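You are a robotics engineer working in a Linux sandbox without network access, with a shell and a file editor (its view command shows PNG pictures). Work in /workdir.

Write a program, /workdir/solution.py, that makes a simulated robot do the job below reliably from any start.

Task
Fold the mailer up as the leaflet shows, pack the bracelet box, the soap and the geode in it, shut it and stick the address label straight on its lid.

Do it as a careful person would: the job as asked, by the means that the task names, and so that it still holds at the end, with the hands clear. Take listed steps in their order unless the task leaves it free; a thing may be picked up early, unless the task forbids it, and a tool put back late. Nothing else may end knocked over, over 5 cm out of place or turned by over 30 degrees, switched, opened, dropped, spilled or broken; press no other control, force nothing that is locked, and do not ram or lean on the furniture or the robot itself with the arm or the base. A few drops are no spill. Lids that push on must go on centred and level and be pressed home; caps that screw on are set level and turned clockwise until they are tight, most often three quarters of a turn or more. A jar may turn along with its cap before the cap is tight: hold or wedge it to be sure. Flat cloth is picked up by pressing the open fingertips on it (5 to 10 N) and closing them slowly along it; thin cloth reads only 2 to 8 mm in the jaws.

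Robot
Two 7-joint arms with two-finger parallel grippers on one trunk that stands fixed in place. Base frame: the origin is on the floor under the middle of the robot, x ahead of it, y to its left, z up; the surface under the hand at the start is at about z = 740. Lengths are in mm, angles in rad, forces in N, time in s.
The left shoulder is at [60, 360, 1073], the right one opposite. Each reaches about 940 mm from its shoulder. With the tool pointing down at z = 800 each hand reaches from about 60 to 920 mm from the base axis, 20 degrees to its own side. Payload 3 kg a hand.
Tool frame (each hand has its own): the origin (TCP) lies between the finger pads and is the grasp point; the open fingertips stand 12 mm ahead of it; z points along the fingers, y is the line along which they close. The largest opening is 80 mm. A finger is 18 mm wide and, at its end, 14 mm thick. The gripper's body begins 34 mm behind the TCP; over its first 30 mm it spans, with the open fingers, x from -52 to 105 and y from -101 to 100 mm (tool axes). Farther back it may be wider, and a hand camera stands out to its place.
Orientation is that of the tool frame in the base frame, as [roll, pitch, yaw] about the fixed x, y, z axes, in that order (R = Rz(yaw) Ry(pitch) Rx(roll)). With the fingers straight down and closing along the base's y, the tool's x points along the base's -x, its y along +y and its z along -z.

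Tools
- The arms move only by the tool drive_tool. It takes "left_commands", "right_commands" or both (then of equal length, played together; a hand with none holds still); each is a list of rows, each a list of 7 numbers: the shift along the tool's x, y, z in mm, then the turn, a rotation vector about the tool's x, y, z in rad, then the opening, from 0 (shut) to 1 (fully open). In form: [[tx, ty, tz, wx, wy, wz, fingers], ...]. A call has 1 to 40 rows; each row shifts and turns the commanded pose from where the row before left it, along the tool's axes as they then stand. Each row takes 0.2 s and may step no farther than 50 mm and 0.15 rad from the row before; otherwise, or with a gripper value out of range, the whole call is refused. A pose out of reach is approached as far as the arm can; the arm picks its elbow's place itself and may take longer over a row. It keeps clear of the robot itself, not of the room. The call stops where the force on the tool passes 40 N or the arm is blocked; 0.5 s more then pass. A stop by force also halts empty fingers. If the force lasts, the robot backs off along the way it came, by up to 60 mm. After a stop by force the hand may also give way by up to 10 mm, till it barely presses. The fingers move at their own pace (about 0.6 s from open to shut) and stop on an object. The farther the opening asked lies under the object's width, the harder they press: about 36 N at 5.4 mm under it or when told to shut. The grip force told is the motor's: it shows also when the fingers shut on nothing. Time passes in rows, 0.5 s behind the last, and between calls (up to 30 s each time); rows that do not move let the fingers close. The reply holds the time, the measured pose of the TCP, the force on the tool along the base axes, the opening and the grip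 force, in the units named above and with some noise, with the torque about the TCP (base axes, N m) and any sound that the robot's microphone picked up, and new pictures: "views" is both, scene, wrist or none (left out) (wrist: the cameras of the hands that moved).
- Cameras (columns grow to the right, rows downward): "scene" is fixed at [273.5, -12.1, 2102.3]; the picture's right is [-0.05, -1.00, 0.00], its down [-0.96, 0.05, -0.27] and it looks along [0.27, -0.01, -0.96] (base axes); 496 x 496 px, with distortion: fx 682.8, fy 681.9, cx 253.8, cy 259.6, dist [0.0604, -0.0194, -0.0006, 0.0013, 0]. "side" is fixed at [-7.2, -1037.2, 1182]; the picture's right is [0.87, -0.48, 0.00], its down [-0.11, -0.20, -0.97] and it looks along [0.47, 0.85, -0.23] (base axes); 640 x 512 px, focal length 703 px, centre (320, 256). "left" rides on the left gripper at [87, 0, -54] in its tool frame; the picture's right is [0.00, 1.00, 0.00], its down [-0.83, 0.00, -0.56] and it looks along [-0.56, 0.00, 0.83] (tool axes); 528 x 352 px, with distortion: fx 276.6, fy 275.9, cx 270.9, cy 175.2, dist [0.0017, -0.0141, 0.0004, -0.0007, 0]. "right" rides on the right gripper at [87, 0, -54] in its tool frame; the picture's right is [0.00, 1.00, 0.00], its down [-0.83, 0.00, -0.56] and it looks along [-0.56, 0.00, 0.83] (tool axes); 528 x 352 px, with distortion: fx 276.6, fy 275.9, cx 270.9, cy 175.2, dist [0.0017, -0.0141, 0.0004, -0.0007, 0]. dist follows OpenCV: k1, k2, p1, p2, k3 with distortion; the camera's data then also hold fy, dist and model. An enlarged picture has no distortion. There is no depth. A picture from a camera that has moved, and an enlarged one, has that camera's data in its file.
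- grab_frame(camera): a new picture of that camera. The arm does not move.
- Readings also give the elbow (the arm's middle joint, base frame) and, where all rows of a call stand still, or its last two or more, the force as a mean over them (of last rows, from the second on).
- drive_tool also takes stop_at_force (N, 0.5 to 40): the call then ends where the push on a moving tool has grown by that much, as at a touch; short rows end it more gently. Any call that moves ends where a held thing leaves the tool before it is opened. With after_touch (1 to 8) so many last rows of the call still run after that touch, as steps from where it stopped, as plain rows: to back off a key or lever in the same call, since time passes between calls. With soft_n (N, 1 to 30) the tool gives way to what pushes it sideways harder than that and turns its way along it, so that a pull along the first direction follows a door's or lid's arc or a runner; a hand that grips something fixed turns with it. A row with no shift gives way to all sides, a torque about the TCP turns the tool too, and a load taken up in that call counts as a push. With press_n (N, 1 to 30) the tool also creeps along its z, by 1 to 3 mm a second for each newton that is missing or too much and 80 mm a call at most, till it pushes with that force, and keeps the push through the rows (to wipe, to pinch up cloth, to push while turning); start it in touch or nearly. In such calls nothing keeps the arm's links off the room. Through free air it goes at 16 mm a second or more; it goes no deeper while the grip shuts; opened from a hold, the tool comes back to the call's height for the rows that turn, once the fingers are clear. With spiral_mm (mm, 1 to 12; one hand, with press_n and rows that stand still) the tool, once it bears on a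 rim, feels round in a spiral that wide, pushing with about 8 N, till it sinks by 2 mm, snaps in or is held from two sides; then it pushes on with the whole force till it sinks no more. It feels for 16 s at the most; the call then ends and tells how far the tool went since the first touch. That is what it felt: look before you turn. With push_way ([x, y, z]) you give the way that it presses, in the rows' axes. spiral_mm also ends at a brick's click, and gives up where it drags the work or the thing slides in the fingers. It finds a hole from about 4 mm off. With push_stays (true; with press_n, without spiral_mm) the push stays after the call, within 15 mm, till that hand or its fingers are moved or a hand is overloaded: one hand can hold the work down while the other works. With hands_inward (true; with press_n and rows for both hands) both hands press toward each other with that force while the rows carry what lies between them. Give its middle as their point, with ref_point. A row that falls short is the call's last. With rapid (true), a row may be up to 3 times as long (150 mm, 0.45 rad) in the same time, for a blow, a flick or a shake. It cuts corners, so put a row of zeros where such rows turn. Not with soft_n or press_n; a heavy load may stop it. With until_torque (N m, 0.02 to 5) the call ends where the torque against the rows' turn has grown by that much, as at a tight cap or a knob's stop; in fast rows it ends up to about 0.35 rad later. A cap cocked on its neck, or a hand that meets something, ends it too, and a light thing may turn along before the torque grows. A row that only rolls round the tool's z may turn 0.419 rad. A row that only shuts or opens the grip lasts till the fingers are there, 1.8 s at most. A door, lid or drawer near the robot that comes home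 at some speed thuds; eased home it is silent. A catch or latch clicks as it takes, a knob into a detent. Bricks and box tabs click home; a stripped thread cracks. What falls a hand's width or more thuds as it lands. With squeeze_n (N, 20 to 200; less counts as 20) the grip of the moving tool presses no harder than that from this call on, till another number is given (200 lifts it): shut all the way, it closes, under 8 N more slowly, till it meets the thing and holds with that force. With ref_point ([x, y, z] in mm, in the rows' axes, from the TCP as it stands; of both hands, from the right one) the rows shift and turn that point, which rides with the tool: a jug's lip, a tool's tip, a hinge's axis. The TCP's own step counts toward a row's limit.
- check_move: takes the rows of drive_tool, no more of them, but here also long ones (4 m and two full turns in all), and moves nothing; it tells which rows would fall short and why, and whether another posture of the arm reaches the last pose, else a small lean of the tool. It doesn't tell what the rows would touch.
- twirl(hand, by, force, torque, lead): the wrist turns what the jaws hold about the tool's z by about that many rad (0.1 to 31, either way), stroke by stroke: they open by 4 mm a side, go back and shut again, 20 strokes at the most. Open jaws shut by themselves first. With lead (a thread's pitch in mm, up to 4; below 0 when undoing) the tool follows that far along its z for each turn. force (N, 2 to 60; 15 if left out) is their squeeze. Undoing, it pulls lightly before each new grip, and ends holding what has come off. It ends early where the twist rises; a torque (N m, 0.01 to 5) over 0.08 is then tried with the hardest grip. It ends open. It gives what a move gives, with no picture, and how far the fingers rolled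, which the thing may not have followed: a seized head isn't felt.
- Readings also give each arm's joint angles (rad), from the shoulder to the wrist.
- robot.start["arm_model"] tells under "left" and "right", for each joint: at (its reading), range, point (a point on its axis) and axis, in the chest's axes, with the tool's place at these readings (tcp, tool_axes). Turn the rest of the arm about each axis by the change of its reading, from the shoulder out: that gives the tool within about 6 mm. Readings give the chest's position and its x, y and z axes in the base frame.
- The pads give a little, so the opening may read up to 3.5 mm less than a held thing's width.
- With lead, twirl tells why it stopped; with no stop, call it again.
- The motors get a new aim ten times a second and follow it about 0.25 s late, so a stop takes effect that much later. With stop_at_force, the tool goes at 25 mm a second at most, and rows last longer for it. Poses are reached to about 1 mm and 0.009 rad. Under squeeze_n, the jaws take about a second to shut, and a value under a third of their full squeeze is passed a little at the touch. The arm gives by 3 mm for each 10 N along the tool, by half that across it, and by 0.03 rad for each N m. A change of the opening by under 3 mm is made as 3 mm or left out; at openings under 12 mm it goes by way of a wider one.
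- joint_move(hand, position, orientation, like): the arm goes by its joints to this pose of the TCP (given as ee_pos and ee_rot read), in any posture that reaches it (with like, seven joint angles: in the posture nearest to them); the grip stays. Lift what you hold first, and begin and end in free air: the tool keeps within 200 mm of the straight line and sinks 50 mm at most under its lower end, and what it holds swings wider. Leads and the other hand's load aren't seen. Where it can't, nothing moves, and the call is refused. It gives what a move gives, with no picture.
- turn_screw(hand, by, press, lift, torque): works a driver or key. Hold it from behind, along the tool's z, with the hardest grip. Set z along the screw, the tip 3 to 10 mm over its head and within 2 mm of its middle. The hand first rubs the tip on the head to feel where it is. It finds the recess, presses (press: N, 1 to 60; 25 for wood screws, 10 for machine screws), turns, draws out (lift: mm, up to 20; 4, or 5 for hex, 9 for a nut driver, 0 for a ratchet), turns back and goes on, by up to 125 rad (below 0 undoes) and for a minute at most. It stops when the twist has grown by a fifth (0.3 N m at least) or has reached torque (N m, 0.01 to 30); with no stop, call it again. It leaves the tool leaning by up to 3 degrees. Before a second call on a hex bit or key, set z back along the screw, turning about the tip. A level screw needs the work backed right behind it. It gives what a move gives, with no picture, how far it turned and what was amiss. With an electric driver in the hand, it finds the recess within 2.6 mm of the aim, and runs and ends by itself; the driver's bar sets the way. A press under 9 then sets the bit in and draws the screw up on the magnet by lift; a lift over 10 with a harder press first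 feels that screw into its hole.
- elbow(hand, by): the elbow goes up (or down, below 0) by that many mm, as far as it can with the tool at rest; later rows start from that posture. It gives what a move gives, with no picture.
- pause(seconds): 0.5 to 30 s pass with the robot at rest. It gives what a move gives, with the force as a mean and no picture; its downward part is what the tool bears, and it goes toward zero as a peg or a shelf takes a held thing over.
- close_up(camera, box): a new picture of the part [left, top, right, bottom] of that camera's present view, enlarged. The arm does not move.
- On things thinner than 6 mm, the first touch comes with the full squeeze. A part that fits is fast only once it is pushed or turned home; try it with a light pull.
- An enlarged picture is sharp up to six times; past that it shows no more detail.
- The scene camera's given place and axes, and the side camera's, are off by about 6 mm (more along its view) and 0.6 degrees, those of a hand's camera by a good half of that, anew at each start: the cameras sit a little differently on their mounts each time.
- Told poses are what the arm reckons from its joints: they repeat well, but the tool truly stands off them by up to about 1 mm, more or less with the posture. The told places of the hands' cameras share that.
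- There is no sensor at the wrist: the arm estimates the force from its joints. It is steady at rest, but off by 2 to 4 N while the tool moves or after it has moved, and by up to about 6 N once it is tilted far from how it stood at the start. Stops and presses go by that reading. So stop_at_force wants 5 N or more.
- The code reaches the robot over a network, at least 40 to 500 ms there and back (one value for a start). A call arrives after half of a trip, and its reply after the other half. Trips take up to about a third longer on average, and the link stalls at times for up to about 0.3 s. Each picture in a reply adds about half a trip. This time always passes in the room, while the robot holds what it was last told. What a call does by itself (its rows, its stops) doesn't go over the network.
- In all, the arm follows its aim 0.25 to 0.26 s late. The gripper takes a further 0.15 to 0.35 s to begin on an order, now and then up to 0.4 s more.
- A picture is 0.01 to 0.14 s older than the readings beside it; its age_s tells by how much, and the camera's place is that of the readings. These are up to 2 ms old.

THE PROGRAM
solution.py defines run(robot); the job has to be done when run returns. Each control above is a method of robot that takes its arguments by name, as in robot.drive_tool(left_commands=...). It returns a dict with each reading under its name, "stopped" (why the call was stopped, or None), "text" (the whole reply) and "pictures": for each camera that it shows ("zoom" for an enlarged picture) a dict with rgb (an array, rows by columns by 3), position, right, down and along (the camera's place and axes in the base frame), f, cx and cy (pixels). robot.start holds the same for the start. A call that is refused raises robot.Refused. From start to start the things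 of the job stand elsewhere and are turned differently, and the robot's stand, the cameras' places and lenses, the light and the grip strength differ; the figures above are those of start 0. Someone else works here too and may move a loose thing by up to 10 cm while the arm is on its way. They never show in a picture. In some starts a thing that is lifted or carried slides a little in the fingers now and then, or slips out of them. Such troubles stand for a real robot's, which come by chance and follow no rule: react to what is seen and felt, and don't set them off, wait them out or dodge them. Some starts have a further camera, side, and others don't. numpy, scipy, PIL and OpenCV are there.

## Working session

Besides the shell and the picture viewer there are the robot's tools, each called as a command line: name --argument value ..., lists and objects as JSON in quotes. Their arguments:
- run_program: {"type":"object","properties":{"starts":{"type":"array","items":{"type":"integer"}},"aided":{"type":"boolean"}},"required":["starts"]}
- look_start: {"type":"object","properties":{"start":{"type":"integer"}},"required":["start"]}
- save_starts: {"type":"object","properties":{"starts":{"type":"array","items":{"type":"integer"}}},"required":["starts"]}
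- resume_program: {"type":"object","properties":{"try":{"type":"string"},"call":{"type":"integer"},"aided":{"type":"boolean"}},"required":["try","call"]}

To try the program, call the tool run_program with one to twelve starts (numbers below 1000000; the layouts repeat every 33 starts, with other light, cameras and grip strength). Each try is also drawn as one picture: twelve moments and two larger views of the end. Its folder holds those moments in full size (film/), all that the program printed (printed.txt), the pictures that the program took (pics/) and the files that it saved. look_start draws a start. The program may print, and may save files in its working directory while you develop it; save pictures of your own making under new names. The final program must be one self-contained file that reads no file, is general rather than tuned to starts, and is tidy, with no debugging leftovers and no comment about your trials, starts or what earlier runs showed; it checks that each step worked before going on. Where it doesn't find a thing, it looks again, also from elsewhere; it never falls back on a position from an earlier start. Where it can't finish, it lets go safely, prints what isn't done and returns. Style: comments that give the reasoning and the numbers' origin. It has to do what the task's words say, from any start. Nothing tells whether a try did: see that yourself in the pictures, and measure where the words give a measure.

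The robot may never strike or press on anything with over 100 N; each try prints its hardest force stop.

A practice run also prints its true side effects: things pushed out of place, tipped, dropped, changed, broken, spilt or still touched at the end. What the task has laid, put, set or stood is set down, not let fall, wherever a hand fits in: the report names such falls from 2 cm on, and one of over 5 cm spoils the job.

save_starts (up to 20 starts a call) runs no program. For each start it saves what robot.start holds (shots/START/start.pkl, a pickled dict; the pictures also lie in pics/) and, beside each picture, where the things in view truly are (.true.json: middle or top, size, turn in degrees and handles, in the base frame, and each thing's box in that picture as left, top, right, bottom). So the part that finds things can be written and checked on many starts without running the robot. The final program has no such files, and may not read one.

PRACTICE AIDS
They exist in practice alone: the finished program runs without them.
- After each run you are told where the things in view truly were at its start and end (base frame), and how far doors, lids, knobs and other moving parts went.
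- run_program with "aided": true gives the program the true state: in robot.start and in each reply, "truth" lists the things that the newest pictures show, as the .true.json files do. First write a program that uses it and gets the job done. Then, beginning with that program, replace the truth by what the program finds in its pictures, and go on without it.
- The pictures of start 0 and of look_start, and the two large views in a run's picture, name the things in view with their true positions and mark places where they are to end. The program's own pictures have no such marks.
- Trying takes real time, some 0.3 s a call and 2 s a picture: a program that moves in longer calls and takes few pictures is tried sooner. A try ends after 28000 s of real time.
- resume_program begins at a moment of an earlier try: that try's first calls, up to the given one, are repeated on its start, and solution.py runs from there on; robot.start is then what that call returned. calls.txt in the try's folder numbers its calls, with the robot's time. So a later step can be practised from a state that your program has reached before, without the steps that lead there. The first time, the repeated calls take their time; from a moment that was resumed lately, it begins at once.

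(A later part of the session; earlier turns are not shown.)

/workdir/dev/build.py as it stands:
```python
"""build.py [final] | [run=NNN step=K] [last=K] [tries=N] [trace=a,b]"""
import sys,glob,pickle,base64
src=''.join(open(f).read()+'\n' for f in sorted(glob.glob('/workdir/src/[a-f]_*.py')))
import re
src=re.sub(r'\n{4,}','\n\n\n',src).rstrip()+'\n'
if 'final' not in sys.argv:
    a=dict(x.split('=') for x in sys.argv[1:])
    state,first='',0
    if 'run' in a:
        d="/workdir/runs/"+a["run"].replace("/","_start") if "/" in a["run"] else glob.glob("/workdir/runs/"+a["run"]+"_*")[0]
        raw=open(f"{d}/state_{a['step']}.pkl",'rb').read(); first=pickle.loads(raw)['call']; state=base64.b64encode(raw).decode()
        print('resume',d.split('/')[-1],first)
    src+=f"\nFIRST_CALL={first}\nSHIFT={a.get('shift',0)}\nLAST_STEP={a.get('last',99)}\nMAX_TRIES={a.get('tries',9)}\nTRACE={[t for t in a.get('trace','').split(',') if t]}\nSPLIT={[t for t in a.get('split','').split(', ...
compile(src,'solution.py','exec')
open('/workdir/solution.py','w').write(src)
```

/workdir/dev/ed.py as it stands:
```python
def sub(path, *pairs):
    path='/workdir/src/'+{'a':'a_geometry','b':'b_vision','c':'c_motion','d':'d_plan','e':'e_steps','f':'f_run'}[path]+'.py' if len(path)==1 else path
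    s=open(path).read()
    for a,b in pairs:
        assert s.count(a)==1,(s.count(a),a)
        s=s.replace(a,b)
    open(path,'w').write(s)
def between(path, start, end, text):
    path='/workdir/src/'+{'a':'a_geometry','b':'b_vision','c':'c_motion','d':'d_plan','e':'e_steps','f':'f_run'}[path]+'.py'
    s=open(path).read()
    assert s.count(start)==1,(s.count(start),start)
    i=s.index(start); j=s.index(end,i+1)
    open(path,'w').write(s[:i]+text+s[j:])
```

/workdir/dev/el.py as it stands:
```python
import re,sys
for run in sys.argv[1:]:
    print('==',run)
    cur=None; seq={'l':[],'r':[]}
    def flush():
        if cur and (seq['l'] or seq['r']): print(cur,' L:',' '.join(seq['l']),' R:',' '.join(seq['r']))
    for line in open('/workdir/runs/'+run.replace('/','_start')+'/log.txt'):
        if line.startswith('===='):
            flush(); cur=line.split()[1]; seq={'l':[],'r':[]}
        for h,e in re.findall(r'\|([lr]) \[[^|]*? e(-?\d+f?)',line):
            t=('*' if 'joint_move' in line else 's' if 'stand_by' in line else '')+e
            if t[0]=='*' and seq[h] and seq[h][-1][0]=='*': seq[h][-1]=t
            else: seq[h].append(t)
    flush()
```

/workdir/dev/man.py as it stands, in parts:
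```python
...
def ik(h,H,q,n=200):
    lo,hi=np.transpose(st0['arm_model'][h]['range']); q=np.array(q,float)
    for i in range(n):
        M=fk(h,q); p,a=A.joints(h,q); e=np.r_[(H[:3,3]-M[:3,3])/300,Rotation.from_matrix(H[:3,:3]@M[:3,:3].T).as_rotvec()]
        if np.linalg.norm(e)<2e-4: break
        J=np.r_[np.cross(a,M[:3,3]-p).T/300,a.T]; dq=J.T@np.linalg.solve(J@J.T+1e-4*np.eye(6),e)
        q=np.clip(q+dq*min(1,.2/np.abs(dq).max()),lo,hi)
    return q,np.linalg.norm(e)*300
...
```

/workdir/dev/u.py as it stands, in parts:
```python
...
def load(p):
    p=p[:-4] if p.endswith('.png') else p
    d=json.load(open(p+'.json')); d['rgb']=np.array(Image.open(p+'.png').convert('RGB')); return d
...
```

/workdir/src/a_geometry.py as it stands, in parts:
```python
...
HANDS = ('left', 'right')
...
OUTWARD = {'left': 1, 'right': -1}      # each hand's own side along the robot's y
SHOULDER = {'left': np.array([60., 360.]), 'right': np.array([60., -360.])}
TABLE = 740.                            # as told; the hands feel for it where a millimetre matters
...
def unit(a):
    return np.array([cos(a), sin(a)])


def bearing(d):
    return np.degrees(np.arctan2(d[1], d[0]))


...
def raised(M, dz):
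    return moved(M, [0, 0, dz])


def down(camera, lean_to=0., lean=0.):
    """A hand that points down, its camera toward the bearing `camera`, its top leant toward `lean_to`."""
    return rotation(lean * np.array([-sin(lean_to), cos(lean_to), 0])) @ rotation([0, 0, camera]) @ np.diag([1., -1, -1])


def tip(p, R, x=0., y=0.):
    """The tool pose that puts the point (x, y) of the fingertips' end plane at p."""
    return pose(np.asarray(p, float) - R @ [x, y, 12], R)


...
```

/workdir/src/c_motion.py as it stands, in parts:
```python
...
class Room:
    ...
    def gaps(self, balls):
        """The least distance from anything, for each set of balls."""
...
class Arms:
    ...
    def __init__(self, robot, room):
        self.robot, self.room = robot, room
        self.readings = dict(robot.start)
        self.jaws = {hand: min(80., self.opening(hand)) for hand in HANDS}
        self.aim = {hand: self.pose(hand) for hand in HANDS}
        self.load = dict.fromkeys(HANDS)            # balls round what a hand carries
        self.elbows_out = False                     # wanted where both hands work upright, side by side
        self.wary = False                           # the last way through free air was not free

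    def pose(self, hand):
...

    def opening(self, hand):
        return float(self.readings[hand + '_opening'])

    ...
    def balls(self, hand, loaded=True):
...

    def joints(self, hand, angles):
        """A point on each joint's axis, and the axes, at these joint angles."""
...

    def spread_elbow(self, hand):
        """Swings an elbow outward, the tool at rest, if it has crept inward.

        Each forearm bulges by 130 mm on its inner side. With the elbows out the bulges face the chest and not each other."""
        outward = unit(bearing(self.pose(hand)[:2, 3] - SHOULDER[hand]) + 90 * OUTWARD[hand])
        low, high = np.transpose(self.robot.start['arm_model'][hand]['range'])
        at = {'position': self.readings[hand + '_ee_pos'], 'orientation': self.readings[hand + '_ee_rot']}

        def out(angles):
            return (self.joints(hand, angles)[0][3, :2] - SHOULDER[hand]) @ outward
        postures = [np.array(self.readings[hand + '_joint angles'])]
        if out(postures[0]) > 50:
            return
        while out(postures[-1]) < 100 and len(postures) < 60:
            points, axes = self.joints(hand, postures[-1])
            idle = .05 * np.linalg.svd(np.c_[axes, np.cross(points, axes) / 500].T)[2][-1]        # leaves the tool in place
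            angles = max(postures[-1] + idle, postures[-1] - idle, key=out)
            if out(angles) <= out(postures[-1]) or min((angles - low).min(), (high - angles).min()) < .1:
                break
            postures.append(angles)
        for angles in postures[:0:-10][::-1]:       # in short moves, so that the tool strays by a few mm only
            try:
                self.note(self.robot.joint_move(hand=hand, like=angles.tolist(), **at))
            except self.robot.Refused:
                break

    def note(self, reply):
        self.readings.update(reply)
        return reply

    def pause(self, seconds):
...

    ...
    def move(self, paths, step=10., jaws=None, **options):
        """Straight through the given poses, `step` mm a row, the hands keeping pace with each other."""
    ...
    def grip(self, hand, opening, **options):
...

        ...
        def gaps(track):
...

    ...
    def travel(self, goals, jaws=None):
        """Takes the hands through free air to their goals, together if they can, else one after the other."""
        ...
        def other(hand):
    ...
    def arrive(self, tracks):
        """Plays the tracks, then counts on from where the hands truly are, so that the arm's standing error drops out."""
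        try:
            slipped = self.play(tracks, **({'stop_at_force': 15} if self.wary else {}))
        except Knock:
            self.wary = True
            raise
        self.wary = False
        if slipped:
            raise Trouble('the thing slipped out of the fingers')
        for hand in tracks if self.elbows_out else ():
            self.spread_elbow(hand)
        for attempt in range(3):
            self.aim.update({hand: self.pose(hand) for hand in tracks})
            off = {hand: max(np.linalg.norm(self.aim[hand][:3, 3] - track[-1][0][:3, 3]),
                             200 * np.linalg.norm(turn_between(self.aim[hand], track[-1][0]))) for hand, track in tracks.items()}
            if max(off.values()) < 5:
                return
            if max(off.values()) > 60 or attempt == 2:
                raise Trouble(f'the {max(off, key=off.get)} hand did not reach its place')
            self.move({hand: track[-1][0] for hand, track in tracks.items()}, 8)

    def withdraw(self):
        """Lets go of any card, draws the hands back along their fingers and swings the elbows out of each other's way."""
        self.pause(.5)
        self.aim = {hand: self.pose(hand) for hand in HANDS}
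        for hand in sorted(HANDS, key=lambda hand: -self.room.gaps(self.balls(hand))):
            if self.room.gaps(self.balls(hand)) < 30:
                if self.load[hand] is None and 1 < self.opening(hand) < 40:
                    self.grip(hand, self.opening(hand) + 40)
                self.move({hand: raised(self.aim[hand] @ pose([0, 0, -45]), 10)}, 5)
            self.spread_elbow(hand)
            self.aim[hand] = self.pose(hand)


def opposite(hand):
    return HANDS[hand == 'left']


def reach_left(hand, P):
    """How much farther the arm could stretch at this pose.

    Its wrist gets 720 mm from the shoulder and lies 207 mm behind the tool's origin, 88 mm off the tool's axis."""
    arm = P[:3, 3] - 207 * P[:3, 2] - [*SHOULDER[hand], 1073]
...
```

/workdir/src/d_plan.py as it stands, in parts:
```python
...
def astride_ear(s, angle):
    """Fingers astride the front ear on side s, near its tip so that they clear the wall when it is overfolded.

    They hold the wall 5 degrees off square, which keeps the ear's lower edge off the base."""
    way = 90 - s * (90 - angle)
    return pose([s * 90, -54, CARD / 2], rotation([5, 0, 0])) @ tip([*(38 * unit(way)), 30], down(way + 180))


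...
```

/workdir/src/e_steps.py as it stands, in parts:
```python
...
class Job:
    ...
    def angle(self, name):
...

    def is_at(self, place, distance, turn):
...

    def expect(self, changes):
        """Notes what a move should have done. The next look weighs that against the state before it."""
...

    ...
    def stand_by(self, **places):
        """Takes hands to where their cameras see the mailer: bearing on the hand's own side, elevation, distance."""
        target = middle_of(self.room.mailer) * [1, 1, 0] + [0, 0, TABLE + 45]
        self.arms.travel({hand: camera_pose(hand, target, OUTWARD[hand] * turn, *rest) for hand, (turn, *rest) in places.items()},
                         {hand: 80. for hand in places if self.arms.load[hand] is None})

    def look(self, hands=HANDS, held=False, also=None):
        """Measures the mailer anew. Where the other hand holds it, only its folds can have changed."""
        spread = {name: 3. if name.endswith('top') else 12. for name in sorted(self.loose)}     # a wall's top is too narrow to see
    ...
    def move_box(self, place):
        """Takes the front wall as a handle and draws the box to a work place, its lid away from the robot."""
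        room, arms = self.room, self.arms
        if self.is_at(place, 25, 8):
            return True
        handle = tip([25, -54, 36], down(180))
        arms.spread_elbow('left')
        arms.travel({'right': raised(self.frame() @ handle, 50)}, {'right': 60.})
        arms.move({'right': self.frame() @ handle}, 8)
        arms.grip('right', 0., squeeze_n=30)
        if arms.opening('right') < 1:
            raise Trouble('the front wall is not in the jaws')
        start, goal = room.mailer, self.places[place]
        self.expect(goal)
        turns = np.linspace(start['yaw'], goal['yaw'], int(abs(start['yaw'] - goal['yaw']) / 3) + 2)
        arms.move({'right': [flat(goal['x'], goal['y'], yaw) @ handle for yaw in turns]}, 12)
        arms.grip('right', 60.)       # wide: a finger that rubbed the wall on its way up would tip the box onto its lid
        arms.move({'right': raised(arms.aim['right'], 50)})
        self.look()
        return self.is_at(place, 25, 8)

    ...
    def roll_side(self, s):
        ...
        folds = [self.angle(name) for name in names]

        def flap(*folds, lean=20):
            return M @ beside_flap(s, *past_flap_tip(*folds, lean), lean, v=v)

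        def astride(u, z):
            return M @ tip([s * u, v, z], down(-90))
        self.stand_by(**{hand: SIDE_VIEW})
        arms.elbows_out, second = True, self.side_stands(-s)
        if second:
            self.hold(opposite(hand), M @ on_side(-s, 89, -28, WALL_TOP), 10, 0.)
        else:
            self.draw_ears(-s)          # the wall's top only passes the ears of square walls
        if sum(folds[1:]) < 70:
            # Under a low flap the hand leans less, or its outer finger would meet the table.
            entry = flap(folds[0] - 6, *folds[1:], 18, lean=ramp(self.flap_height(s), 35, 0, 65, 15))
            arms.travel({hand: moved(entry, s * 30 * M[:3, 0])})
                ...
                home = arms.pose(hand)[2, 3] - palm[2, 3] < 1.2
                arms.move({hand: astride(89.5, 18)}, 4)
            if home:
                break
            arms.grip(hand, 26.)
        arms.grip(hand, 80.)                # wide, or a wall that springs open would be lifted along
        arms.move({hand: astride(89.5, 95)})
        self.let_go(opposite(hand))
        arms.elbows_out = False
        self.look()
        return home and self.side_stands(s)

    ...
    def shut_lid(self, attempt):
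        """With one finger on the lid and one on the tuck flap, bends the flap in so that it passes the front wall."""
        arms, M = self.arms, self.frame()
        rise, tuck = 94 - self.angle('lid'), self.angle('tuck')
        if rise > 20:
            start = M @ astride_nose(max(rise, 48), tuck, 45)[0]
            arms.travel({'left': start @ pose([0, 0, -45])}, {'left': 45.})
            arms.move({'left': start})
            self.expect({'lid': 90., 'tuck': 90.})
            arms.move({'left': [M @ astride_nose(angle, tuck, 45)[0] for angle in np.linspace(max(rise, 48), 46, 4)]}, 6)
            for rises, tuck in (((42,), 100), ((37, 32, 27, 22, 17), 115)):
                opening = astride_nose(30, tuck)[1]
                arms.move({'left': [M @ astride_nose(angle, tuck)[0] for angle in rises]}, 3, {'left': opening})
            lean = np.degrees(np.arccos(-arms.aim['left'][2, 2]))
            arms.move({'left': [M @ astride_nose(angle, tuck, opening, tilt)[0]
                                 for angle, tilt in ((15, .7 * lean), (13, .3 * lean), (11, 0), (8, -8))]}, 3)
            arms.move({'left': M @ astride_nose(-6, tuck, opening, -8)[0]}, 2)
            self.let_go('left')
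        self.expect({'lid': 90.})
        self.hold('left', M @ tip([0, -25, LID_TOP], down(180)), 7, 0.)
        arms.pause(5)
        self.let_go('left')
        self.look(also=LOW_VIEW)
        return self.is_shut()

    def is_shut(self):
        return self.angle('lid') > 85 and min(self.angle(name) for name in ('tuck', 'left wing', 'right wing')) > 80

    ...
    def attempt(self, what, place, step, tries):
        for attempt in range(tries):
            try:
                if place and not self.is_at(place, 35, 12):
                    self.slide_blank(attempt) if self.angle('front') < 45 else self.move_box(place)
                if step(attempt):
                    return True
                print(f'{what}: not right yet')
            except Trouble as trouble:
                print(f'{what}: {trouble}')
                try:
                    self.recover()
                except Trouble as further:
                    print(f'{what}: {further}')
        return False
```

```bash
cd /workdir && cat > /tmp/e.py <<'EOF'
exec(open('/workdir/dev/ed.py').read())
between('c',"    def spread_elbow(self, hand):","    def note(self, reply):",'''    def take_posture(self, hand, angles):
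        """Goes to the posture nearest to these joint angles that leaves the tool where it is."""
        try:
            self.note(self.robot.joint_move(hand=hand, like=[float(angle) for angle in angles],
                                            position=self.readings[hand + '_ee_pos'], orientation=self.readings[hand + '_ee_rot']))
        except self.robot.Refused:
            pass                        # a better posture is a help, not a need

    def spread_elbow(self, hand, wanted):
        """Swings an elbow outward, the tool at rest, if it has crept 50 mm farther inward than wanted.

        Each forearm bulges by 130 mm on its inner side. With the elbows out the bulges face the chest and not each other."""
        outward = unit(bearing(self.pose(hand)[:2, 3] - SHOULDER[hand]) + 90 * OUTWARD[hand])
        low, high = np.transpose(self.robot.start['arm_model'][hand]['range'])

        def out(angles):
            return (self.joints(hand, angles)[0][3, :2] - SHOULDER[hand]) @ outward
        postures = [np.array(self.readings[hand + '_joint angles'])]
        if out(postures[0]) > wanted - 50:
            return
        while out(postures[-1]) < wanted and len(postures) < 60:
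            points, axes = self.joints(hand, postures[-1])
            idle = .05 * np.linalg.svd(np.c_[axes, np.cross(points, axes) / 500].T)[2][-1]        # leaves the tool in place
            angles = max(postures[-1] + idle, postures[-1] - idle, key=out)
            if out(angles) <= out(postures[-1]) or min((angles - low).min(), (high - angles).min()) < .1:
                break
            postures.append(angles)
        for angles in postures[:0:-10][::-1]:       # in short moves, so that the tool strays by a few mm only
            self.take_posture(hand, angles)

    def straighten(self, hand):
        """Puts an arm in free air back into its plain posture, so that it works alike whatever went before.

        The first and third joint wind up against each other as the upper arm passes upright. Wound far, they
        unwind without swinging the hand only where the upper arm is upright again: 530 mm before the shoulder."""
        P, (_, _, wound, _, wrist, _, _) = self.aim[hand], self.readings[hand + '_joint angles']
        far = abs(wound) > 1.3 or abs(wrist) > 1.7
        if far:
            self.travel({hand: tip([590, OUTWARD[hand] * 320, TABLE + 310], down(OUTWARD[hand] * 140))})
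        if far or abs(wound) > .2:
            angles = self.readings[hand + '_joint angles']
            self.take_posture(hand, [angles[0] + angles[2], 0, 0, angles[3], 0, 1, angles[6]])
            self.aim[hand] = self.pose(hand)
        if far:
            self.travel({hand: P})

''')
sub('c',('''        for hand in tracks if self.elbows_out else ():
            self.spread_elbow(hand)
''','''        for hand in tracks:
            self.spread_elbow(hand, self.elbows_out)
'''),("        self.elbows_out = False                     # wanted where both hands work upright, side by side","        self.elbows_out = 0.                        # how far, where both hands work upright and side by side"))
between('c',"    def withdraw(self):","def opposite(hand):",'''    def withdraw(self):
        """Lets go of any card and draws the hands back along their fingers, last the one that holds the box down."""
        self.pause(.5)
        self.aim = {hand: self.pose(hand) for hand in HANDS}
        goals = {hand: raised(self.aim[hand] @ pose([0, 0, -45]), 10) for hand in HANDS if self.room.gaps(self.balls(hand)) < 30}
        waiting = sorted(goals, key=lambda hand: self.readings[hand + '_force'][2])
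        for hand in 2 * waiting:        # an arm that is blocked by the other gets a second turn
            if hand not in goals:
                continue
            try:
                if self.load[hand] is None and 1 < self.opening(hand) < 40:
                    self.grip(hand, self.opening(hand) + 40)
                self.move({hand: goals[hand]}, 5)
                del goals[hand]
            except Trouble:
                for either in HANDS:
                    self.spread_elbow(either, 100.)
                    self.aim[either] = self.pose(either)


''')
sub('e',('''                         {hand: 80. for hand in places if self.arms.load[hand] is None})
''','''                         {hand: 80. for hand in places if self.arms.load[hand] is None})
        for hand in places:
            self.arms.straighten(hand)
'''),
('''        handle = tip([25, -54, 36], down(180))
        arms.spread_elbow('left')
''','''        handle = tip([25, -54, 43], down(180))       # card that covers the whole pad may cling to it when it is let go
'''),
("arms.grip('right', 0., squeeze_n=30)","arms.grip('right', 0., squeeze_n=20)"),
("        arms.grip('right', 60.)       # wide: a finger that rubbed the wall on its way up would tip the box onto its lid\n","        arms.grip('right', 60.)\n"),
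("arms.elbows_out, second = True,","arms.elbows_out, second = 100.,"),
("        arms.elbows_out = False\n        self.look()","        arms.elbows_out = 0.\n        self.look()"),
("        arms.elbows_out = False\n        if self.carried","        arms.elbows_out = 0.\n        if self.carried"),
("self.expect({'lid': 90., 'tuck': 90.})","self.expect({'lid': 90., 'tuck': 90., 'left wing': 90., 'right wing': 90.})"),
("        return self.angle('lid') > 85 and min(self.angle(name) for name in ('tuck', 'left wing', 'right wing')) > 80","        return min(self.angle(name) for name in ('lid', 'tuck', 'left wing', 'right wing')) > 80"),
('''            try:
                if place and not self.is_at(place, 35, 12):''','''            try:
                if self.others:         # what the last moves did has not been seen yet
                    self.look()
                if place and not self.is_at(place, 35, 12):'''),
("            except Trouble as trouble:","            except (Trouble, self.robot.Refused) as trouble:"),
("                except Trouble as further:","                except (Trouble, self.robot.Refused) as further:"))
sub('a',("tip([*(38 * unit(way)), 30], down(way + 180))","tip([*(38 * unit(way)), 32.5], down(way + 180))"))
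EOF
python3 /tmp/e.py; cat > /tmp/p.py <<'EOF'
exec(open('/workdir/dev/man.py').read())
for h in HANDS:
  for x in (560,590,610):
    H=tip([x, OUTWARD[h] * 320, TABLE + 310], down(OUTWARD[h] * 140))
    print(h,x,ik(h,H,[.07,0,0,2.1,0,1,-.5]))
EOF
python3 /tmp/p.py; sed -n '/^def follow/,/^def [a-z_]*(/p' src/b_vision.py
```

```text
left 560 (array([ 0.07, -0.13,  0.01,  2.24,  0.  ,  1.03, -0.62]), np.float64(0.008950939161990436))
left 590 (array([ 0.07, -0.04,  0.  ,  2.14,  0.  ,  1.04, -0.62]), np.float64(0.0018205624341246466))
left 610 (array([ 0.07,  0.02,  0.  ,  2.07, -0.  ,  1.05, -0.63]), np.float64(0.0020250256360798396))
right 560 (array([ 0.07, -0.13,  0.01,  2.24,  0.  ,  1.03, -0.62]), np.float64(0.008509898494470796))
right 590 (array([ 0.07, -0.04,  0.  ,  2.14,  0.  ,  1.04, -0.62]), np.float64(0.000994838834933665))
right 610 (array([ 0.07,  0.02,  0.  ,  2.07, -0.  ,  1.05, -0.63]), np.float64(0.0010626128424797569))
def follow(views, guesses, spread):
    """The mailer's state, searched near the guesses and, if it may have moved, around them. None if nothing fits."""
    score = overlap_score(views, middle_of(guesses[0]))
    for wide in (False, True):
        if wide and 'x' in spread:
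            steps = np.arange(-150, 151, 30)
            guesses = sorted(({**guess, 'x': guess['x'] + x, 'y': guess['y'] + y, 'yaw': guess['yaw'] + turn} for guess in guesses
                              for x in steps for y in steps for turn in range(-45, 46, 15)), key=score)[:-4:-1]
        scaled = {name: size * (2.5 if wide else 1) for name, size in spread.items()}
        states, scores = zip(*(climb(score, guess, scaled) for guess in guesses))
        # Card before card does not show in the outline, so the first guess wins unless another is clearly better.
        state, share = fit_edges(views, states[np.argmax(scores) if max(scores) > scores[0] + 60 else 0], spread)
        if share > .5 and agreement(views, state) > .92:
            return state
    return None


def find_blank(views):Traceback (most recent call last):
  File "/tmp/e.py", line 98, in <module>
    sub('a',("tip([*(38 * unit(way)), 30], down(way + 180))","tip([*(38 * unit(way)), 32.5], down(way + 180))"))
    ~~~^^^^^^^^^^^^^^^^^^^^^^^^^^^^^^^^^^^^^^^^^^^^^^^^^^^^^^^^^^^^^^^^^^^^^^^^^^^^^^^^^^^^^^^^^^^^^^^^^^^^^^^^^
  File "<string>", line 5, in sub
AssertionError: (0, 'tip([*(38 * unit(way)), 30], down(way + 180))')
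```

```bash
cd /workdir && python3 - <<'EOF'
exec(open('/workdir/dev/ed.py').read())
sub('d',("tip([*(38 * unit(way)), 30], down(way + 180))","tip([*(38 * unit(way)), 32.5], down(way + 180))"))
sub('c',("tip([590, OUTWARD[hand] * 320","tip([605, OUTWARD[hand] * 320"),("upright again: 530 mm before","upright again: 545 mm before"))
EOF
grep -n "straighten\|elbows_out" src/*.py | cut -c1-140; python3 dev/build.py
```

```text
src/c_motion.py:111:        self.elbows_out = 0.                        # how far, where both hands work upright and side by side
src/c_motion.py:173:    def straighten(self, hand):
src/c_motion.py:347:            self.spread_elbow(hand, self.elbows_out)
src/e_steps.py:67:            self.arms.straighten(hand)
src/e_steps.py:557:        arms.elbows_out, second = 100., self.side_stands(-s)
src/e_steps.py:600:        arms.elbows_out = 0.
src/e_steps.py:841:        arms.elbows_out = 0.
```

run_program --starts '[0,8,3,5,4,7]' --aided true

```text
start 0: the program ran to its end; ended at 1166 s after 695 calls; force stops 0; side effects: none; picture: runs/092_start0/film.png
truly, at the start (base frame, mm): mailer middle [581.0, -15.0, 741.0], turned -92.0 degrees; bracelet box middle [807.0, 230.0, 749.0], turned -89.0 degrees; mailer inside top [585.0, -15.0, 743.0], turned -92.0 degrees; soap middle [740.0, 326.0, 749.0], turned 148.0 degrees; geode middle [561.0, 294.0, 749.0], turned -91.0 degrees; address label middle [613.0, -336.0, 815.0], turned -92.0 degrees; mailer right back ear middle [659.0, -131.0, 741.0], turned to 0.0 degrees (shut 90.0, open 0.0); mailer right inner wall middle [575.0, -202.0, 741.0], turned to 0.0 degrees (shut 90.0, open 0.0); mailer right wall top middle [576.0, -170.0, 741.0], turned to 0.0 degrees (shut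 90.0, open 0.0); label feeder middle [673.0, -338.0, 777.0], turned -92.0 degrees; mailer right outer wall middle [577.0, -138.0, 741.0], turned to -0.0 degrees (shut 90.0, open 0.0); mailer right lid wing middle [743.0, -124.0, 741.0], turned to 0.0 degrees (shut 90.0, open 0.0); mailer left inner wall middle [587.0, 171.0, 741.0], turned to 0.0 degrees (shut 90.0, open 0.0); mailer right front ear middle [496.0, -126.0, 741.0], turned to -0.0 degrees (shut 90.0, open 0.0); mailer left wall top middle [586.0, 140.0, 741.0], turned to 0.0 degrees (shut 90.0, open 0.0); mailer back wall middle [665.0, -18.0, 741.0], turned to -0.0 degrees (shut 90.0, open 0.0)
truly, at the end (base frame, mm): mailer middle [575.0, 64.0, 741.0], turned -89.0 degrees; bracelet box middle [573.0, 109.0, 752.0], turned -89.0 degrees; mailer inside top [579.0, 64.0, 743.0], turned -89.0 degrees; soap middle [604.0, 43.0, 752.0], turned -179.0 degrees; geode middle [557.0, 40.0, 752.0], turned 179.0 degrees; address label middle [576.0, 52.0, 799.0], turned -88.0 degrees; mailer left wall top middle [573.0, 155.0, 799.0], turned to 93.3 degrees (shut 90.0, open 0.0); mailer right wall top middle [577.0, -26.0, 800.0], turned to 88.5 degrees (shut 90.0, open 0.0); mailer left front ear middle [543.0, 154.0, 769.0], turned to 89.5 degrees (shut 90.0, open 0.0); mailer left lid wing middle [574.0, 147.0, 776.0], turned to 88.9 degrees (shut 90.0, open 0.0); mailer left outer wall middle [573.0, 158.0, 771.0], turned to 89.5 degrees (shut 90.0, open 0.0); mailer right front ear middle [546.0, -26.0, 769.0], turned to 89.5 degrees (shut 90.0, open 0.0); mailer left inner wall middle [574.0, 151.0, 771.0], turned to 86.0 degrees (shut 90.0, open 0.0); mailer right lid wing middle [577.0, -18.0, 776.0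], turned to 88.9 degrees (shut 90.0, open 0.0); mailer right outer wall middle [577.0, -29.0, 771.0], turned to 89.5 degrees (shut 90.0, open 0.0); mailer right inner wall middle [577.0, -22.0, 771.0], turned to 90.8 degrees (shut 90.0, open 0.0)
truly, parts that move: mailer right back ear turns from 90 (shut) to 0 (open) degrees: 0 at the start, 0 to 137.7 on the way, 89.5 at the end; mailer right inner wall turns from 90 (shut) to 0 (open) degrees: 0 at the start, 0 to 105.4 on the way, 90.8 at the end; mailer right wall top turns from 90 (shut) to 0 (open) degrees: 0 at the start, -0.3 to 98.2 on the way, 88.5 at the end; mailer right outer wall turns from 90 (shut) to 0 (open) degrees: -0 at the start, -0 to 90.4 on the way, 89.5 at the end; mailer right lid wing turns from 90 (shut) to 0 (open) degrees: 0 at the start, 0 to 149 on the way, 88.9 at the end; mailer left inner wall turns from 90 (shut) to 0 (open) degrees: 0 at the start, 0 to 106.2 on the way, 86 at the end; mailer right front ear turns from 90 (shut) to 0 (open) degrees: -0 at the start, -4.5 to 141.6 on the way, 89.5 at the end; mailer left wall top turns from 90 (shut) to 0 (open) degrees: 0 at the start, -0.4 to 99 on the way, 93.3 at the end
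clear the ground: stopped in row 7 (left hand): the force on the tool changed by as much as was asked; the commanded pose now lies on the row's line, as far along as the tool got
clear the ground: the thing slipped out of the fingers
ALL DONE
695 calls, 1165 s, real 1341 s

start 8: the program ran to its end; ended at 503 s after 347 calls; force stops 0; side effects: none; picture: runs/092_start8/film.png
truly, at the start (base frame, mm): mailer middle [670.0, -34.0, 742.0], turned 10.0 degrees; bracelet box middle [496.0, 378.0, 749.0], turned -161.0 degrees; mailer inside top [669.0, -30.0, 743.0], turned 10.0 degrees; soap middle [595.0, 311.0, 749.0], turned -37.0 degrees; geode middle [727.0, 355.0, 749.0], turned -80.0 degrees; address label middle [522.0, -299.0, 815.0], turned -102.0 degrees; label feeder middle [580.0, -311.0, 777.0], turned -102.0 degrees; mailer tuck flap middle [626.0, 205.0, 741.0], turned to 0.0 degrees (shut 90.0, open 0.0); mailer left lid wing middle [539.0, 110.0, 742.0], turned to -0.0 degrees (shut 90.0, open 0.0); mailer left front ear middle [573.0, -134.0, 742.0], turned to -0.0 degrees (shut 90.0, open 0.0); mailer lid middle [640.0, 128.0, 742.0], turned to 0.0 degrees (shut 90.0, open 0.0); mailer left outer wall middle [549.0, -56.0, 742.0], turned to -0.0 degrees (shut 90.0, open 0.0); mailer left wall top middle [518.0, -62.0, 742.0], turned to -0.0 degrees (shut 90.0, open 0.0); mailer left inner wall middle [486.0, -67.0, 742.0], turned to -0.0 degrees (shut 90.0, open 0.0); mailer front wall middle [685.0, -115.0, 742.0], turned to -0.0 degrees (shut 90.0, open 0.0); mailer left back ear middle [543.0, 26.0, 742.0], turned to -0.0 degrees (shut 90.0, open 0.0)
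truly, at the end (base frame, mm): mailer middle [570.0, 200.0, 741.0], turned -90.0 degrees; bracelet box middle [682.0, 485.0, 749.0], turned -90.0 degrees; mailer inside top [574.0, 200.0, 743.0], turned -90.0 degrees; soap middle [750.0, 594.0, 749.0], turned 180.0 degrees; geode middle [750.0, 376.0, 749.0], turned 171.0 degrees; address label middle [522.0, -299.0, 815.0], turned -102.0 degrees; mailer left back ear middle [614.0, 294.0, 776.0], turned to 80.2 degrees (shut 90.0, open 0.0); mailer left lid wing middle [679.0, 303.0, 838.0], turned to 0.1 degrees (shut 90.0, open 0.0); mailer left wall top middle [571.0, 355.0, 742.0], turned to -0.4 degrees (shut 90.0, open 0.0); mailer left inner wall middle [571.0, 387.0, 742.0], turned to 0.3 degrees (shut 90.0, open 0.0); mailer left outer wall middle [571.0, 323.0, 742.0], turned to 0.0 degrees (shut 90.0, open 0.0); mailer left front ear middle [511.0, 314.0, 769.0], turned to -1.0 degrees (shut 90.0, open 0.0); mailer lid middle [678.0, 200.0, 837.0], turned to -14.2 degrees (shut 90.0, open 0.0); mailer back wall middle [635.0, 200.0, 768.0], turned to 67.4 degrees (shut 90.0, open 0.0); mailer front wall middle [511.0, 201.0, 770.0], turned to 79.6 degrees (shut 90.0, open 0.0); mailer tuck flap middle [716.0, 200.0, 903.0], turned to 21.1 degrees (shut 90.0, open 0.0)
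truly, parts that move: mailer tuck flap turns from 90 (shut) to 0 (open) degrees: 0 at the start, 0 to 43 on the way, 21.1 at the end; mailer left lid wing turns from 90 (shut) to 0 (open) degrees: -0 at the start, -0 to 0.1 on the way, 0.1 at the end; mailer left front ear turns from 90 (shut) to 0 (open) degrees: -0 at the start, -3.6 to -0 on the way, -1 at the end; mailer lid turns from 90 (shut) to 0 (open) degrees: 0 at the start, -32.7 to 10.8 on the way, -14.2 at the end; mailer left outer wall turns from 90 (shut) to 0 (open) degrees: -0 at the start, -0 to 0.1 on the way, 0 at the end; mailer left wall top turns from 90 (shut) to 0 (open) degrees: -0 at the start, -0.4 to -0 on the way, -0.4 at the end; mailer left inner wall turns from 90 (shut) to 0 (open) degrees: -0 at the start, -0 to 0.4 on the way, 0.3 at the end; mailer front wall turns from 90 (shut) to 0 (open) degrees: -0 at the start, -0.1 to 136.4 on the way, 79.6 at the end
fold the left ears: no clear way for the left hand
fold the left ears: no clear way for the left hand
fold the left ears: no clear way for the left hand
fold the left ears: no clear way for the left hand
fold the left ears: no clear way for the left hand
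fold the left ears: no clear way for the left hand
fold the left ears: no clear way for the left hand
fold the left ears: no clear way for the left hand
FAILED at 8 fold the left ears
347 calls, 501 s, real 572 s

start 3: the program ran to its end; ended at 524 s after 324 calls; force stops 3, the hardest at 116 N; side effects: none; picture: runs/092_start3/film.png
truly, at the start (base frame, mm): mailer middle [609.0, -110.0, 742.0], turned 108.0 degrees; bracelet box middle [742.0, 90.0, 749.0], turned -124.0 degrees; mailer inside top [606.0, -111.0, 743.0], turned 108.0 degrees; soap middle [738.0, 262.0, 749.0], turned 123.0 degrees; geode middle [556.0, 249.0, 749.0], turned 148.0 degrees; address label middle [691.0, -420.0, 815.0], turned -53.0 degrees; mailer left lid wing middle [483.0, -258.0, 742.0], turned to -0.0 degrees (shut 90.0, open 0.0); mailer left back ear middle [566.0, -243.0, 742.0], turned to -0.0 degrees (shut 90.0, open 0.0); mailer lid middle [453.0, -160.0, 742.0], turned to -0.0 degrees (shut 90.0, open 0.0); mailer tuck flap middle [378.0, -183.0, 741.0], turned to 0.0 degrees (shut 90.0, open 0.0); mailer back wall middle [530.0, -135.0, 742.0], turned to -0.0 degrees (shut 90.0, open 0.0); mailer right inner wall middle [553.0, 68.0, 742.0], turned to -0.0 degrees (shut 90.0, open 0.0); mailer left outer wall middle [646.0, -227.0, 742.0], turned to -0.0 degrees (shut 90.0, open 0.0); mailer left wall top middle [656.0, -258.0, 742.0], turned to -0.0 degrees (shut 90.0, open 0.0); mailer left inner wall middle [666.0, -288.0, 742.0], turned to -0.0 degrees (shut 90.0, open 0.0); mailer right wall top middle [563.0, 37.0, 742.0], turned to -0.0 degrees (shut 90.0, open 0.0)
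truly, at the end (base frame, mm): mailer middle [526.0, -71.0, 741.0], turned 0.0 degrees; bracelet box middle [801.0, 381.0, 749.0], turned -90.0 degrees; mailer inside top [526.0, -67.0, 743.0], turned 0.0 degrees; soap middle [738.0, 262.0, 749.0], turned 123.0 degrees; geode middle [611.0, 366.0, 749.0], turned 2.0 degrees; address label middle [691.0, -420.0, 815.0], turned -53.0 degrees; mailer left lid wing middle [423.0, 71.0, 772.0], turned to 1.3 degrees (shut 90.0, open 0.0); mailer lid middle [526.0, 70.0, 772.0], turned to -67.1 degrees (shut 90.0, open 0.0); mailer front wall middle [526.0, -130.0, 770.0], turned to 79.6 degrees (shut 90.0, open 0.0); mailer left front ear middle [412.0, -130.0, 769.0], turned to -0.9 degrees (shut 90.0, open 0.0); mailer tuck flap middle [526.0, 145.0, 752.0], turned to 3.5 degrees (shut 90.0, open 0.0); mailer right lid wing middle [629.0, 71.0, 772.0], turned to 1.2 degrees (shut 90.0, open 0.0); mailer back wall middle [526.0, 2.0, 764.0], turned to 51.0 degrees (shut 90.0, open 0.0); mailer left back ear middle [413.0, 3.0, 762.0], turned to -5.5 degrees (shut 90.0, open 0.0); mailer right front ear middle [639.0, -130.0, 769.0], turned to -0.9 degrees (shut 90.0, open 0.0); mailer left outer wall middle [403.0, -70.0, 742.0], turned to 0.0 degrees (shut 90.0, open 0.0)
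truly, parts that move: mailer left lid wing turns from 90 (shut) to 0 (open) degrees: -0 at the start, -0 to 2.4 on the way, 1.3 at the end; mailer left back ear turns from 90 (shut) to 0 (open) degrees: -0 at the start, -11 to 0.2 on the way, -5.5 at the end; mailer lid turns from 90 (shut) to 0 (open) degrees: -0 at the start, -134.9 to 11.1 on the way, -67.1 at the end; mailer tuck flap turns from 90 (shut) to 0 (open) degrees: 0 at the start, 0 to 43.3 on the way, 3.5 at the end; mailer back wall turns from 90 (shut) to 0 (open) degrees: -0 at the start, -0 to 138.7 on the way, 51 at the end; mailer right inner wall turns from 90 (shut) to 0 (open) degrees: -0 at the start, -0 to -0 on the way, 0 at the end; mailer left outer wall turns from 90 (shut) to 0 (open) degrees: -0 at the start, -0 to 0.4 on the way, 0 at the end; mailer left wall top turns from 90 (shut) to 0 (open) degrees: -0 at the start, -0.2 to -0 on the way, -0.2 at the end
clear the ground: the thing slipped out of the fingers
clear the ground: stopped in row 8 (left hand): the force on the tool changed by as much as was asked; the commanded pose now lies on the row's line, as far along as the tool got
fold the front wall: stopped in row 9 (left hand): the force on the tool passed its limit at 40 N (the readings are from after the stop); the commanded pose is now the measured one
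fold the back wall: a hand did not reach its place
fold the back wall: stopped in row 28 (right hand): the force on the tool passed its limit at 59 N (the readings are from after the stop); the commanded pose is now the measured one
fold the back wall: stopped in row 31 (right hand): the force on the tool passed its limit at 116 N (the readings are from after the stop); the commanded pose is now the measured one
fold the back wall: not right yet
FAILED at 5 fold the back wall
324 calls, 524 s, real 559 s

start 5: the program ran to its end; ended at 449 s after 304 calls; force stops 0; side effects: mailer flap is still touched; mailer lid is still touched; picture: runs/092_start5/film.png
truly, at the start (base frame, mm): mailer middle [522.0, -21.0, 742.0], turned -102.0 degrees; bracelet box middle [432.0, 194.0, 749.0], turned 152.0 degrees; mailer inside top [525.0, -22.0, 743.0], turned -102.0 degrees; soap middle [559.0, 336.0, 749.0], turned 66.0 degrees; geode middle [591.0, 200.0, 751.0], turned -64.0 degrees; address label middle [607.0, -365.0, 815.0], turned -90.0 degrees; mailer left inner wall middle [560.0, 162.0, 741.0], turned to -0.0 degrees (shut 90.0, open 0.0); mailer left wall top middle [553.0, 131.0, 742.0], turned to -0.0 degrees (shut 90.0, open 0.0); label feeder middle [667.0, -365.0, 777.0], turned -90.0 degrees; mailer left front ear middle [465.0, 107.0, 742.0], turned to -0.0 degrees (shut 90.0, open 0.0); mailer left outer wall middle [547.0, 99.0, 742.0], turned to 0.0 degrees (shut 90.0, open 0.0); mailer right back ear middle [578.0, -149.0, 741.0], turned to 0.0 degrees (shut 90.0, open 0.0); mailer right inner wall middle [483.0, -204.0, 742.0], turned to -0.0 degrees (shut 90.0, open 0.0); mailer right wall top middle [490.0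, -173.0, 742.0], turned to -0.0 degrees (shut 90.0, open 0.0); mailer right lid wing middle [662.0, -156.0, 741.0], turned to 0.0 degrees (shut 90.0, open 0.0); mailer right outer wall middle [496.0, -141.0, 742.0], turned to -0.0 degrees (shut 90.0, open 0.0)
truly, at the end (base frame, mm): mailer middle [507.0, 142.0, 947.0], turned -5.0 degrees; bracelet box middle [422.0, 415.0, 749.0], turned 90.0 degrees; mailer inside top [507.0, 142.0, 951.0], turned -5.0 degrees; soap middle [613.0, 296.0, 749.0], turned 65.0 degrees; geode middle [731.0, 271.0, 749.0], turned 162.0 degrees; address label middle [607.0, -365.0, 815.0], turned -90.0 degrees; mailer lid middle [502.0, 104.0, 1085.0], turned to -47.9 degrees (shut 90.0, open 0.0); mailer back wall middle [505.0, 133.0, 1016.0], turned to 70.7 degrees (shut 90.0, open 0.0); mailer tuck flap middle [501.0, 90.0, 1161.0], turned to 11.9 degrees (shut 90.0, open 0.0); mailer right lid wing middle [605.0, 95.0, 1086.0], turned to 0.0 degrees (shut 90.0, open 0.0); mailer left lid wing middle [400.0, 113.0, 1085.0], turned to 0.3 degrees (shut 90.0, open 0.0); mailer right back ear middle [618.0, 128.0, 1021.0], turned to -15.9 degrees (shut 90.0, open 0.0); mailer left back ear middle [394.0, 149.0, 1020.0], turned to -15.9 degrees (shut 90.0, open 0.0); mailer right outer wall middle [629.0, 131.0, 948.0], turned to 0.1 degrees (shut 90.0, open 0.0); mailer left outer wall middle [385.0, 153.0, 946.0], turned to 0.2 degrees (shut 90.0, open 0.0); mailer front wall middle [503.0, 98.0, 898.0], turned to 79.2 degrees (shut 90.0, open 0.0)
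truly, parts that move: mailer left inner wall turns from 90 (shut) to 0 (open) degrees: -0 at the start, -0 to -0 on the way, -0 at the end; mailer left wall top turns from 90 (shut) to 0 (open) degrees: -0 at the start, -0 to -0 on the way, -0 at the end; mailer left front ear turns from 90 (shut) to 0 (open) degrees: -0 at the start, -7.2 to 0.1 on the way, -0.8 at the end; mailer left outer wall turns from 90 (shut) to 0 (open) degrees: 0 at the start, 0 to 0.2 on the way, 0.2 at the end; mailer right back ear turns from 90 (shut) to 0 (open) degrees: 0 at the start, -35.5 to 0.2 on the way, -15.9 at the end; mailer right inner wall turns from 90 (shut) to 0 (open) degrees: -0 at the start, -0 to -0 on the way, -0 at the end; mailer right wall top turns from 90 (shut) to 0 (open) degrees: -0 at the start, -0 to -0 on the way, 0 at the end; mailer right lid wing turns from 90 (shut) to 0 (open) degrees: 0 at the start, -1.8 to 0.1 on the way, 0 at the end
clear the ground: the soap is not in the jaws
fold the back wall: a hand did not reach its place
fold the back wall: a hand did not reach its place
fold the back wall: the mailer is not seen as it should be
fold the back wall: the mailer is not seen as it should be
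fold the back wall: the mailer is not seen as it should be
fold the back wall: the mailer is not seen as it should be
fold the back wall: the mailer is not seen as it should be
FAILED at 5 fold the back wall
304 calls, 448 s, real 544 s

start 4: the program ran to its end; ended at 528 s after 304 calls; force stops 0; side effects: none; picture: runs/092_start4/film.png
truly, at the start (base frame, mm): mailer middle [425.0, 66.0, 742.0], turned -63.0 degrees; bracelet box middle [429.0, 374.0, 749.0], turned -98.0 degrees; mailer inside top [429.0, 68.0, 743.0], turned -63.0 degrees; soap middle [588.0, 177.0, 752.0], turned -74.0 degrees; geode middle [702.0, 224.0, 749.0], turned 25.0 degrees; address label middle [394.0, -357.0, 815.0], turned -80.0 degrees; mailer right inner wall middle [511.0, -99.0, 742.0], turned to -0.0 degrees (shut 90.0, open 0.0); mailer right wall top middle [497.0, -71.0, 742.0], turned to -0.0 degrees (shut 90.0, open 0.0); mailer right outer wall middle [482.0, -43.0, 742.0], turned to -0.0 degrees (shut 90.0, open 0.0); mailer right back ear middle [550.0, 3.0, 741.0], turned to 0.0 degrees (shut 90.0, open 0.0); leaflet middle [810.0, -45.0, 873.0], turned -85.0 degrees; mailer right front ear middle [405.0, -72.0, 742.0], turned to -0.0 degrees (shut 90.0, open 0.0); mailer right lid wing middle [619.0, 51.0, 741.0], turned to 0.0 degrees (shut 90.0, open 0.0); label feeder middle [453.0, -347.0, 777.0], turned -80.0 degrees; mailer back wall middle [499.0, 104.0, 741.0], turned to -0.0 degrees (shut 90.0, open 0.0); mailer left lid wing middle [524.0, 234.0, 741.0], turned to 0.0 degrees (shut 90.0, open 0.0)
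truly, at the end (base frame, mm): mailer middle [472.0, 99.0, 742.0], turned 0.0 degrees; bracelet box middle [587.0, 450.0, 749.0], turned -89.0 degrees; mailer inside top [472.0, 103.0, 743.0], turned 0.0 degrees; soap middle [381.0, 474.0, 749.0], turned 180.0 degrees; geode middle [654.0, 560.0, 749.0], turned -18.0 degrees; address label middle [394.0, -357.0, 815.0], turned -80.0 degrees; mailer front wall middle [472.0, 32.0, 767.0], turned to 62.8 degrees (shut 90.0, open 0.0); mailer left front ear middle [359.0, 32.0, 766.0], turned to 0.1 degrees (shut 90.0, open 0.0); mailer tuck flap middle [471.0, 341.0, 742.0], turned to -0.0 degrees (shut 90.0, open 0.0); mailer lid middle [472.0, 263.0, 742.0], turned to 0.0 degrees (shut 90.0, open 0.0); mailer left lid wing middle [368.0, 263.0, 742.0], turned to 0.0 degrees (shut 90.0, open 0.0); mailer right front ear middle [586.0, 33.0, 766.0], turned to 0.1 degrees (shut 90.0, open 0.0); mailer left outer wall middle [350.0, 98.0, 742.0], turned to 0.0 degrees (shut 90.0, open 0.0); mailer left wall top middle [317.0, 98.0, 742.0], turned to -0.0 degrees (shut 90.0, open 0.0); mailer back wall middle [472.0, 182.0, 742.0], turned to 0.0 degrees (shut 90.0, open 0.0); mailer right lid wing middle [575.0, 264.0, 742.0], turned to 0.1 degrees (shut 90.0, open 0.0)
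truly, parts that move: mailer right inner wall turns from 90 (shut) to 0 (open) degrees: -0 at the start, -0 to -0 on the way, 0 at the end; mailer right wall top turns from 90 (shut) to 0 (open) degrees: -0 at the start, -0 to -0 on the way, -0 at the end; mailer right outer wall turns from 90 (shut) to 0 (open) degrees: -0 at the start, -0 to 0.1 on the way, -0 at the end; mailer right back ear turns from 90 (shut) to 0 (open) degrees: 0 at the start, 0 to 0.3 on the way, 0.1 at the end; mailer right front ear turns from 90 (shut) to 0 (open) degrees: -0 at the start, -0 to 0.1 on the way, 0.1 at the end; mailer right lid wing turns from 90 (shut) to 0 (open) degrees: 0 at the start, 0 to 0.1 on the way, 0.1 at the end; mailer back wall turns from 90 (shut) to 0 (open) degrees: -0 at the start, -0 to -0 on the way, 0 at the end; mailer left lid wing turns from 90 (shut) to 0 (open) degrees: 0 at the start, 0 to 0 on the way, 0 at the end
clear the ground: the thing slipped out of the fingers
clear the ground: the soap slipped out of the fingers
fold the front wall: stopped in row 17 (left hand): the arm was blocked (hand on something outside); the commanded pose is now the measured one
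fold the front wall: stopped in row 12 (left hand): the arm was blocked (hand on something outside); the commanded pose is now the measured one
fold the front wall: stopped in row 13 (left hand): the arm was blocked (hand on something outside); the commanded pose is now the measured one
fold the front wall: stopped in row 15 (left hand): the arm was blocked (hand on something outside); the commanded pose is now the measured one
fold the front wall: stopped in row 16 (left hand): the arm was blocked (hand on something outside); the commanded pose is now the measured one
FAILED at 3 fold the front wall
304 calls, 527 s, real 513 s

start 7: the program ran to its end; ended at 1171 s after 687 calls; force stops 0; side effects: none; picture: runs/092_start7/film.png
truly, at the start (base frame, mm): mailer middle [502.0, -34.0, 741.0], turned -98.0 degrees; bracelet box middle [523.0, 309.0, 749.0], turned 108.0 degrees; mailer inside top [506.0, -35.0, 743.0], turned -98.0 degrees; soap middle [631.0, 192.0, 749.0], turned 11.0 degrees; geode middle [740.0, 96.0, 749.0], turned 101.0 degrees; address label middle [480.0, -433.0, 815.0], turned -118.0 degrees; mailer right back ear middle [568.0, -158.0, 741.0], turned to 0.0 degrees (shut 90.0, open 0.0); mailer right lid wing middle [652.0, -159.0, 741.0], turned to 0.0 degrees (shut 90.0, open 0.0); mailer left inner wall middle [527.0, 151.0, 741.0], turned to 0.0 degrees (shut 90.0, open 0.0); mailer left back ear middle [598.0, 67.0, 741.0], turned to 0.0 degrees (shut 90.0, open 0.0); mailer left wall top middle [523.0, 119.0, 741.0], turned to 0.0 degrees (shut 90.0, open 0.0); mailer left lid wing middle [680.0, 46.0, 741.0], turned to 0.0 degrees (shut 90.0, open 0.0); mailer right outer wall middle [486.0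, -156.0, 741.0], turned to -0.0 degrees (shut 90.0, open 0.0); mailer right wall top middle [481.0, -188.0, 741.0], turned to 0.0 degrees (shut 90.0, open 0.0); mailer right inner wall middle [477.0, -219.0, 741.0], turned to 0.0 degrees (shut 90.0, open 0.0); mailer left outer wall middle [519.0, 87.0, 741.0], turned to -0.0 degrees (shut 90.0, open 0.0)
truly, at the end (base frame, mm): mailer middle [546.0, 3.0, 741.0], turned -90.0 degrees; bracelet box middle [546.0, 46.0, 752.0], turned 90.0 degrees; mailer inside top [550.0, 3.0, 743.0], turned -90.0 degrees; soap middle [575.0, -20.0, 752.0], turned 1.0 degrees; geode middle [528.0, -22.0, 752.0], turned -10.0 degrees; address label middle [547.0, -9.0, 799.0], turned -90.0 degrees; mailer left wall top middle [546.0, 93.0, 799.0], turned to 92.7 degrees (shut 90.0, open 0.0); mailer right wall top middle [547.0, -87.0, 800.0], turned to 88.3 degrees (shut 90.0, open 0.0); mailer left front ear middle [515.0, 93.0, 769.0], turned to 89.5 degrees (shut 90.0, open 0.0); mailer right front ear middle [516.0, -87.0, 769.0], turned to 89.5 degrees (shut 90.0, open 0.0); mailer left lid wing middle [547.0, 86.0, 776.0], turned to 88.9 degrees (shut 90.0, open 0.0); mailer right lid wing middle [548.0, -79.0, 776.0], turned to 88.9 degrees (shut 90.0, open 0.0); mailer left outer wall middle [546.0, 97.0, 771.0], turned to 89.5 degrees (shut 90.0, open 0.0); mailer right outer wall middle [547.0, -90.0, 771.0], turned to 89.5 degrees (shut 90.0, open 0.0); mailer right inner wall middle [547.0, -83.0, 771.0], turned to 90.9 degrees (shut 90.0, open 0.0); mailer left inner wall middle [546.0, 90.0, 771.0], turned to 86.6 degrees (shut 90.0, open 0.0)
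truly, parts that move: mailer right back ear turns from 90 (shut) to 0 (open) degrees: 0 at the start, 0 to 135.3 on the way, 89.5 at the end; mailer right lid wing turns from 90 (shut) to 0 (open) degrees: 0 at the start, 0 to 148.5 on the way, 88.9 at the end; mailer left inner wall turns from 90 (shut) to 0 (open) degrees: 0 at the start, 0 to 107.3 on the way, 86.6 at the end; mailer left back ear turns from 90 (shut) to 0 (open) degrees: 0 at the start, 0 to 138.4 on the way, 89.5 at the end; mailer left wall top turns from 90 (shut) to 0 (open) degrees: 0 at the start, -0.4 to 99.1 on the way, 92.7 at the end; mailer left lid wing turns from 90 (shut) to 0 (open) degrees: 0 at the start, -5 to 151.2 on the way, 88.9 at the end; mailer right outer wall turns from 90 (shut) to 0 (open) degrees: -0 at the start, -0 to 90.4 on the way, 89.5 at the end; mailer right wall top turns from 90 (shut) to 0 (open) degrees: 0 at the start, -0.4 to 99 on the way, 88.3 at the end
clear the ground: the soap is not in the jaws
ALL DONE
687 calls, 1171 s, real 1340 s
```

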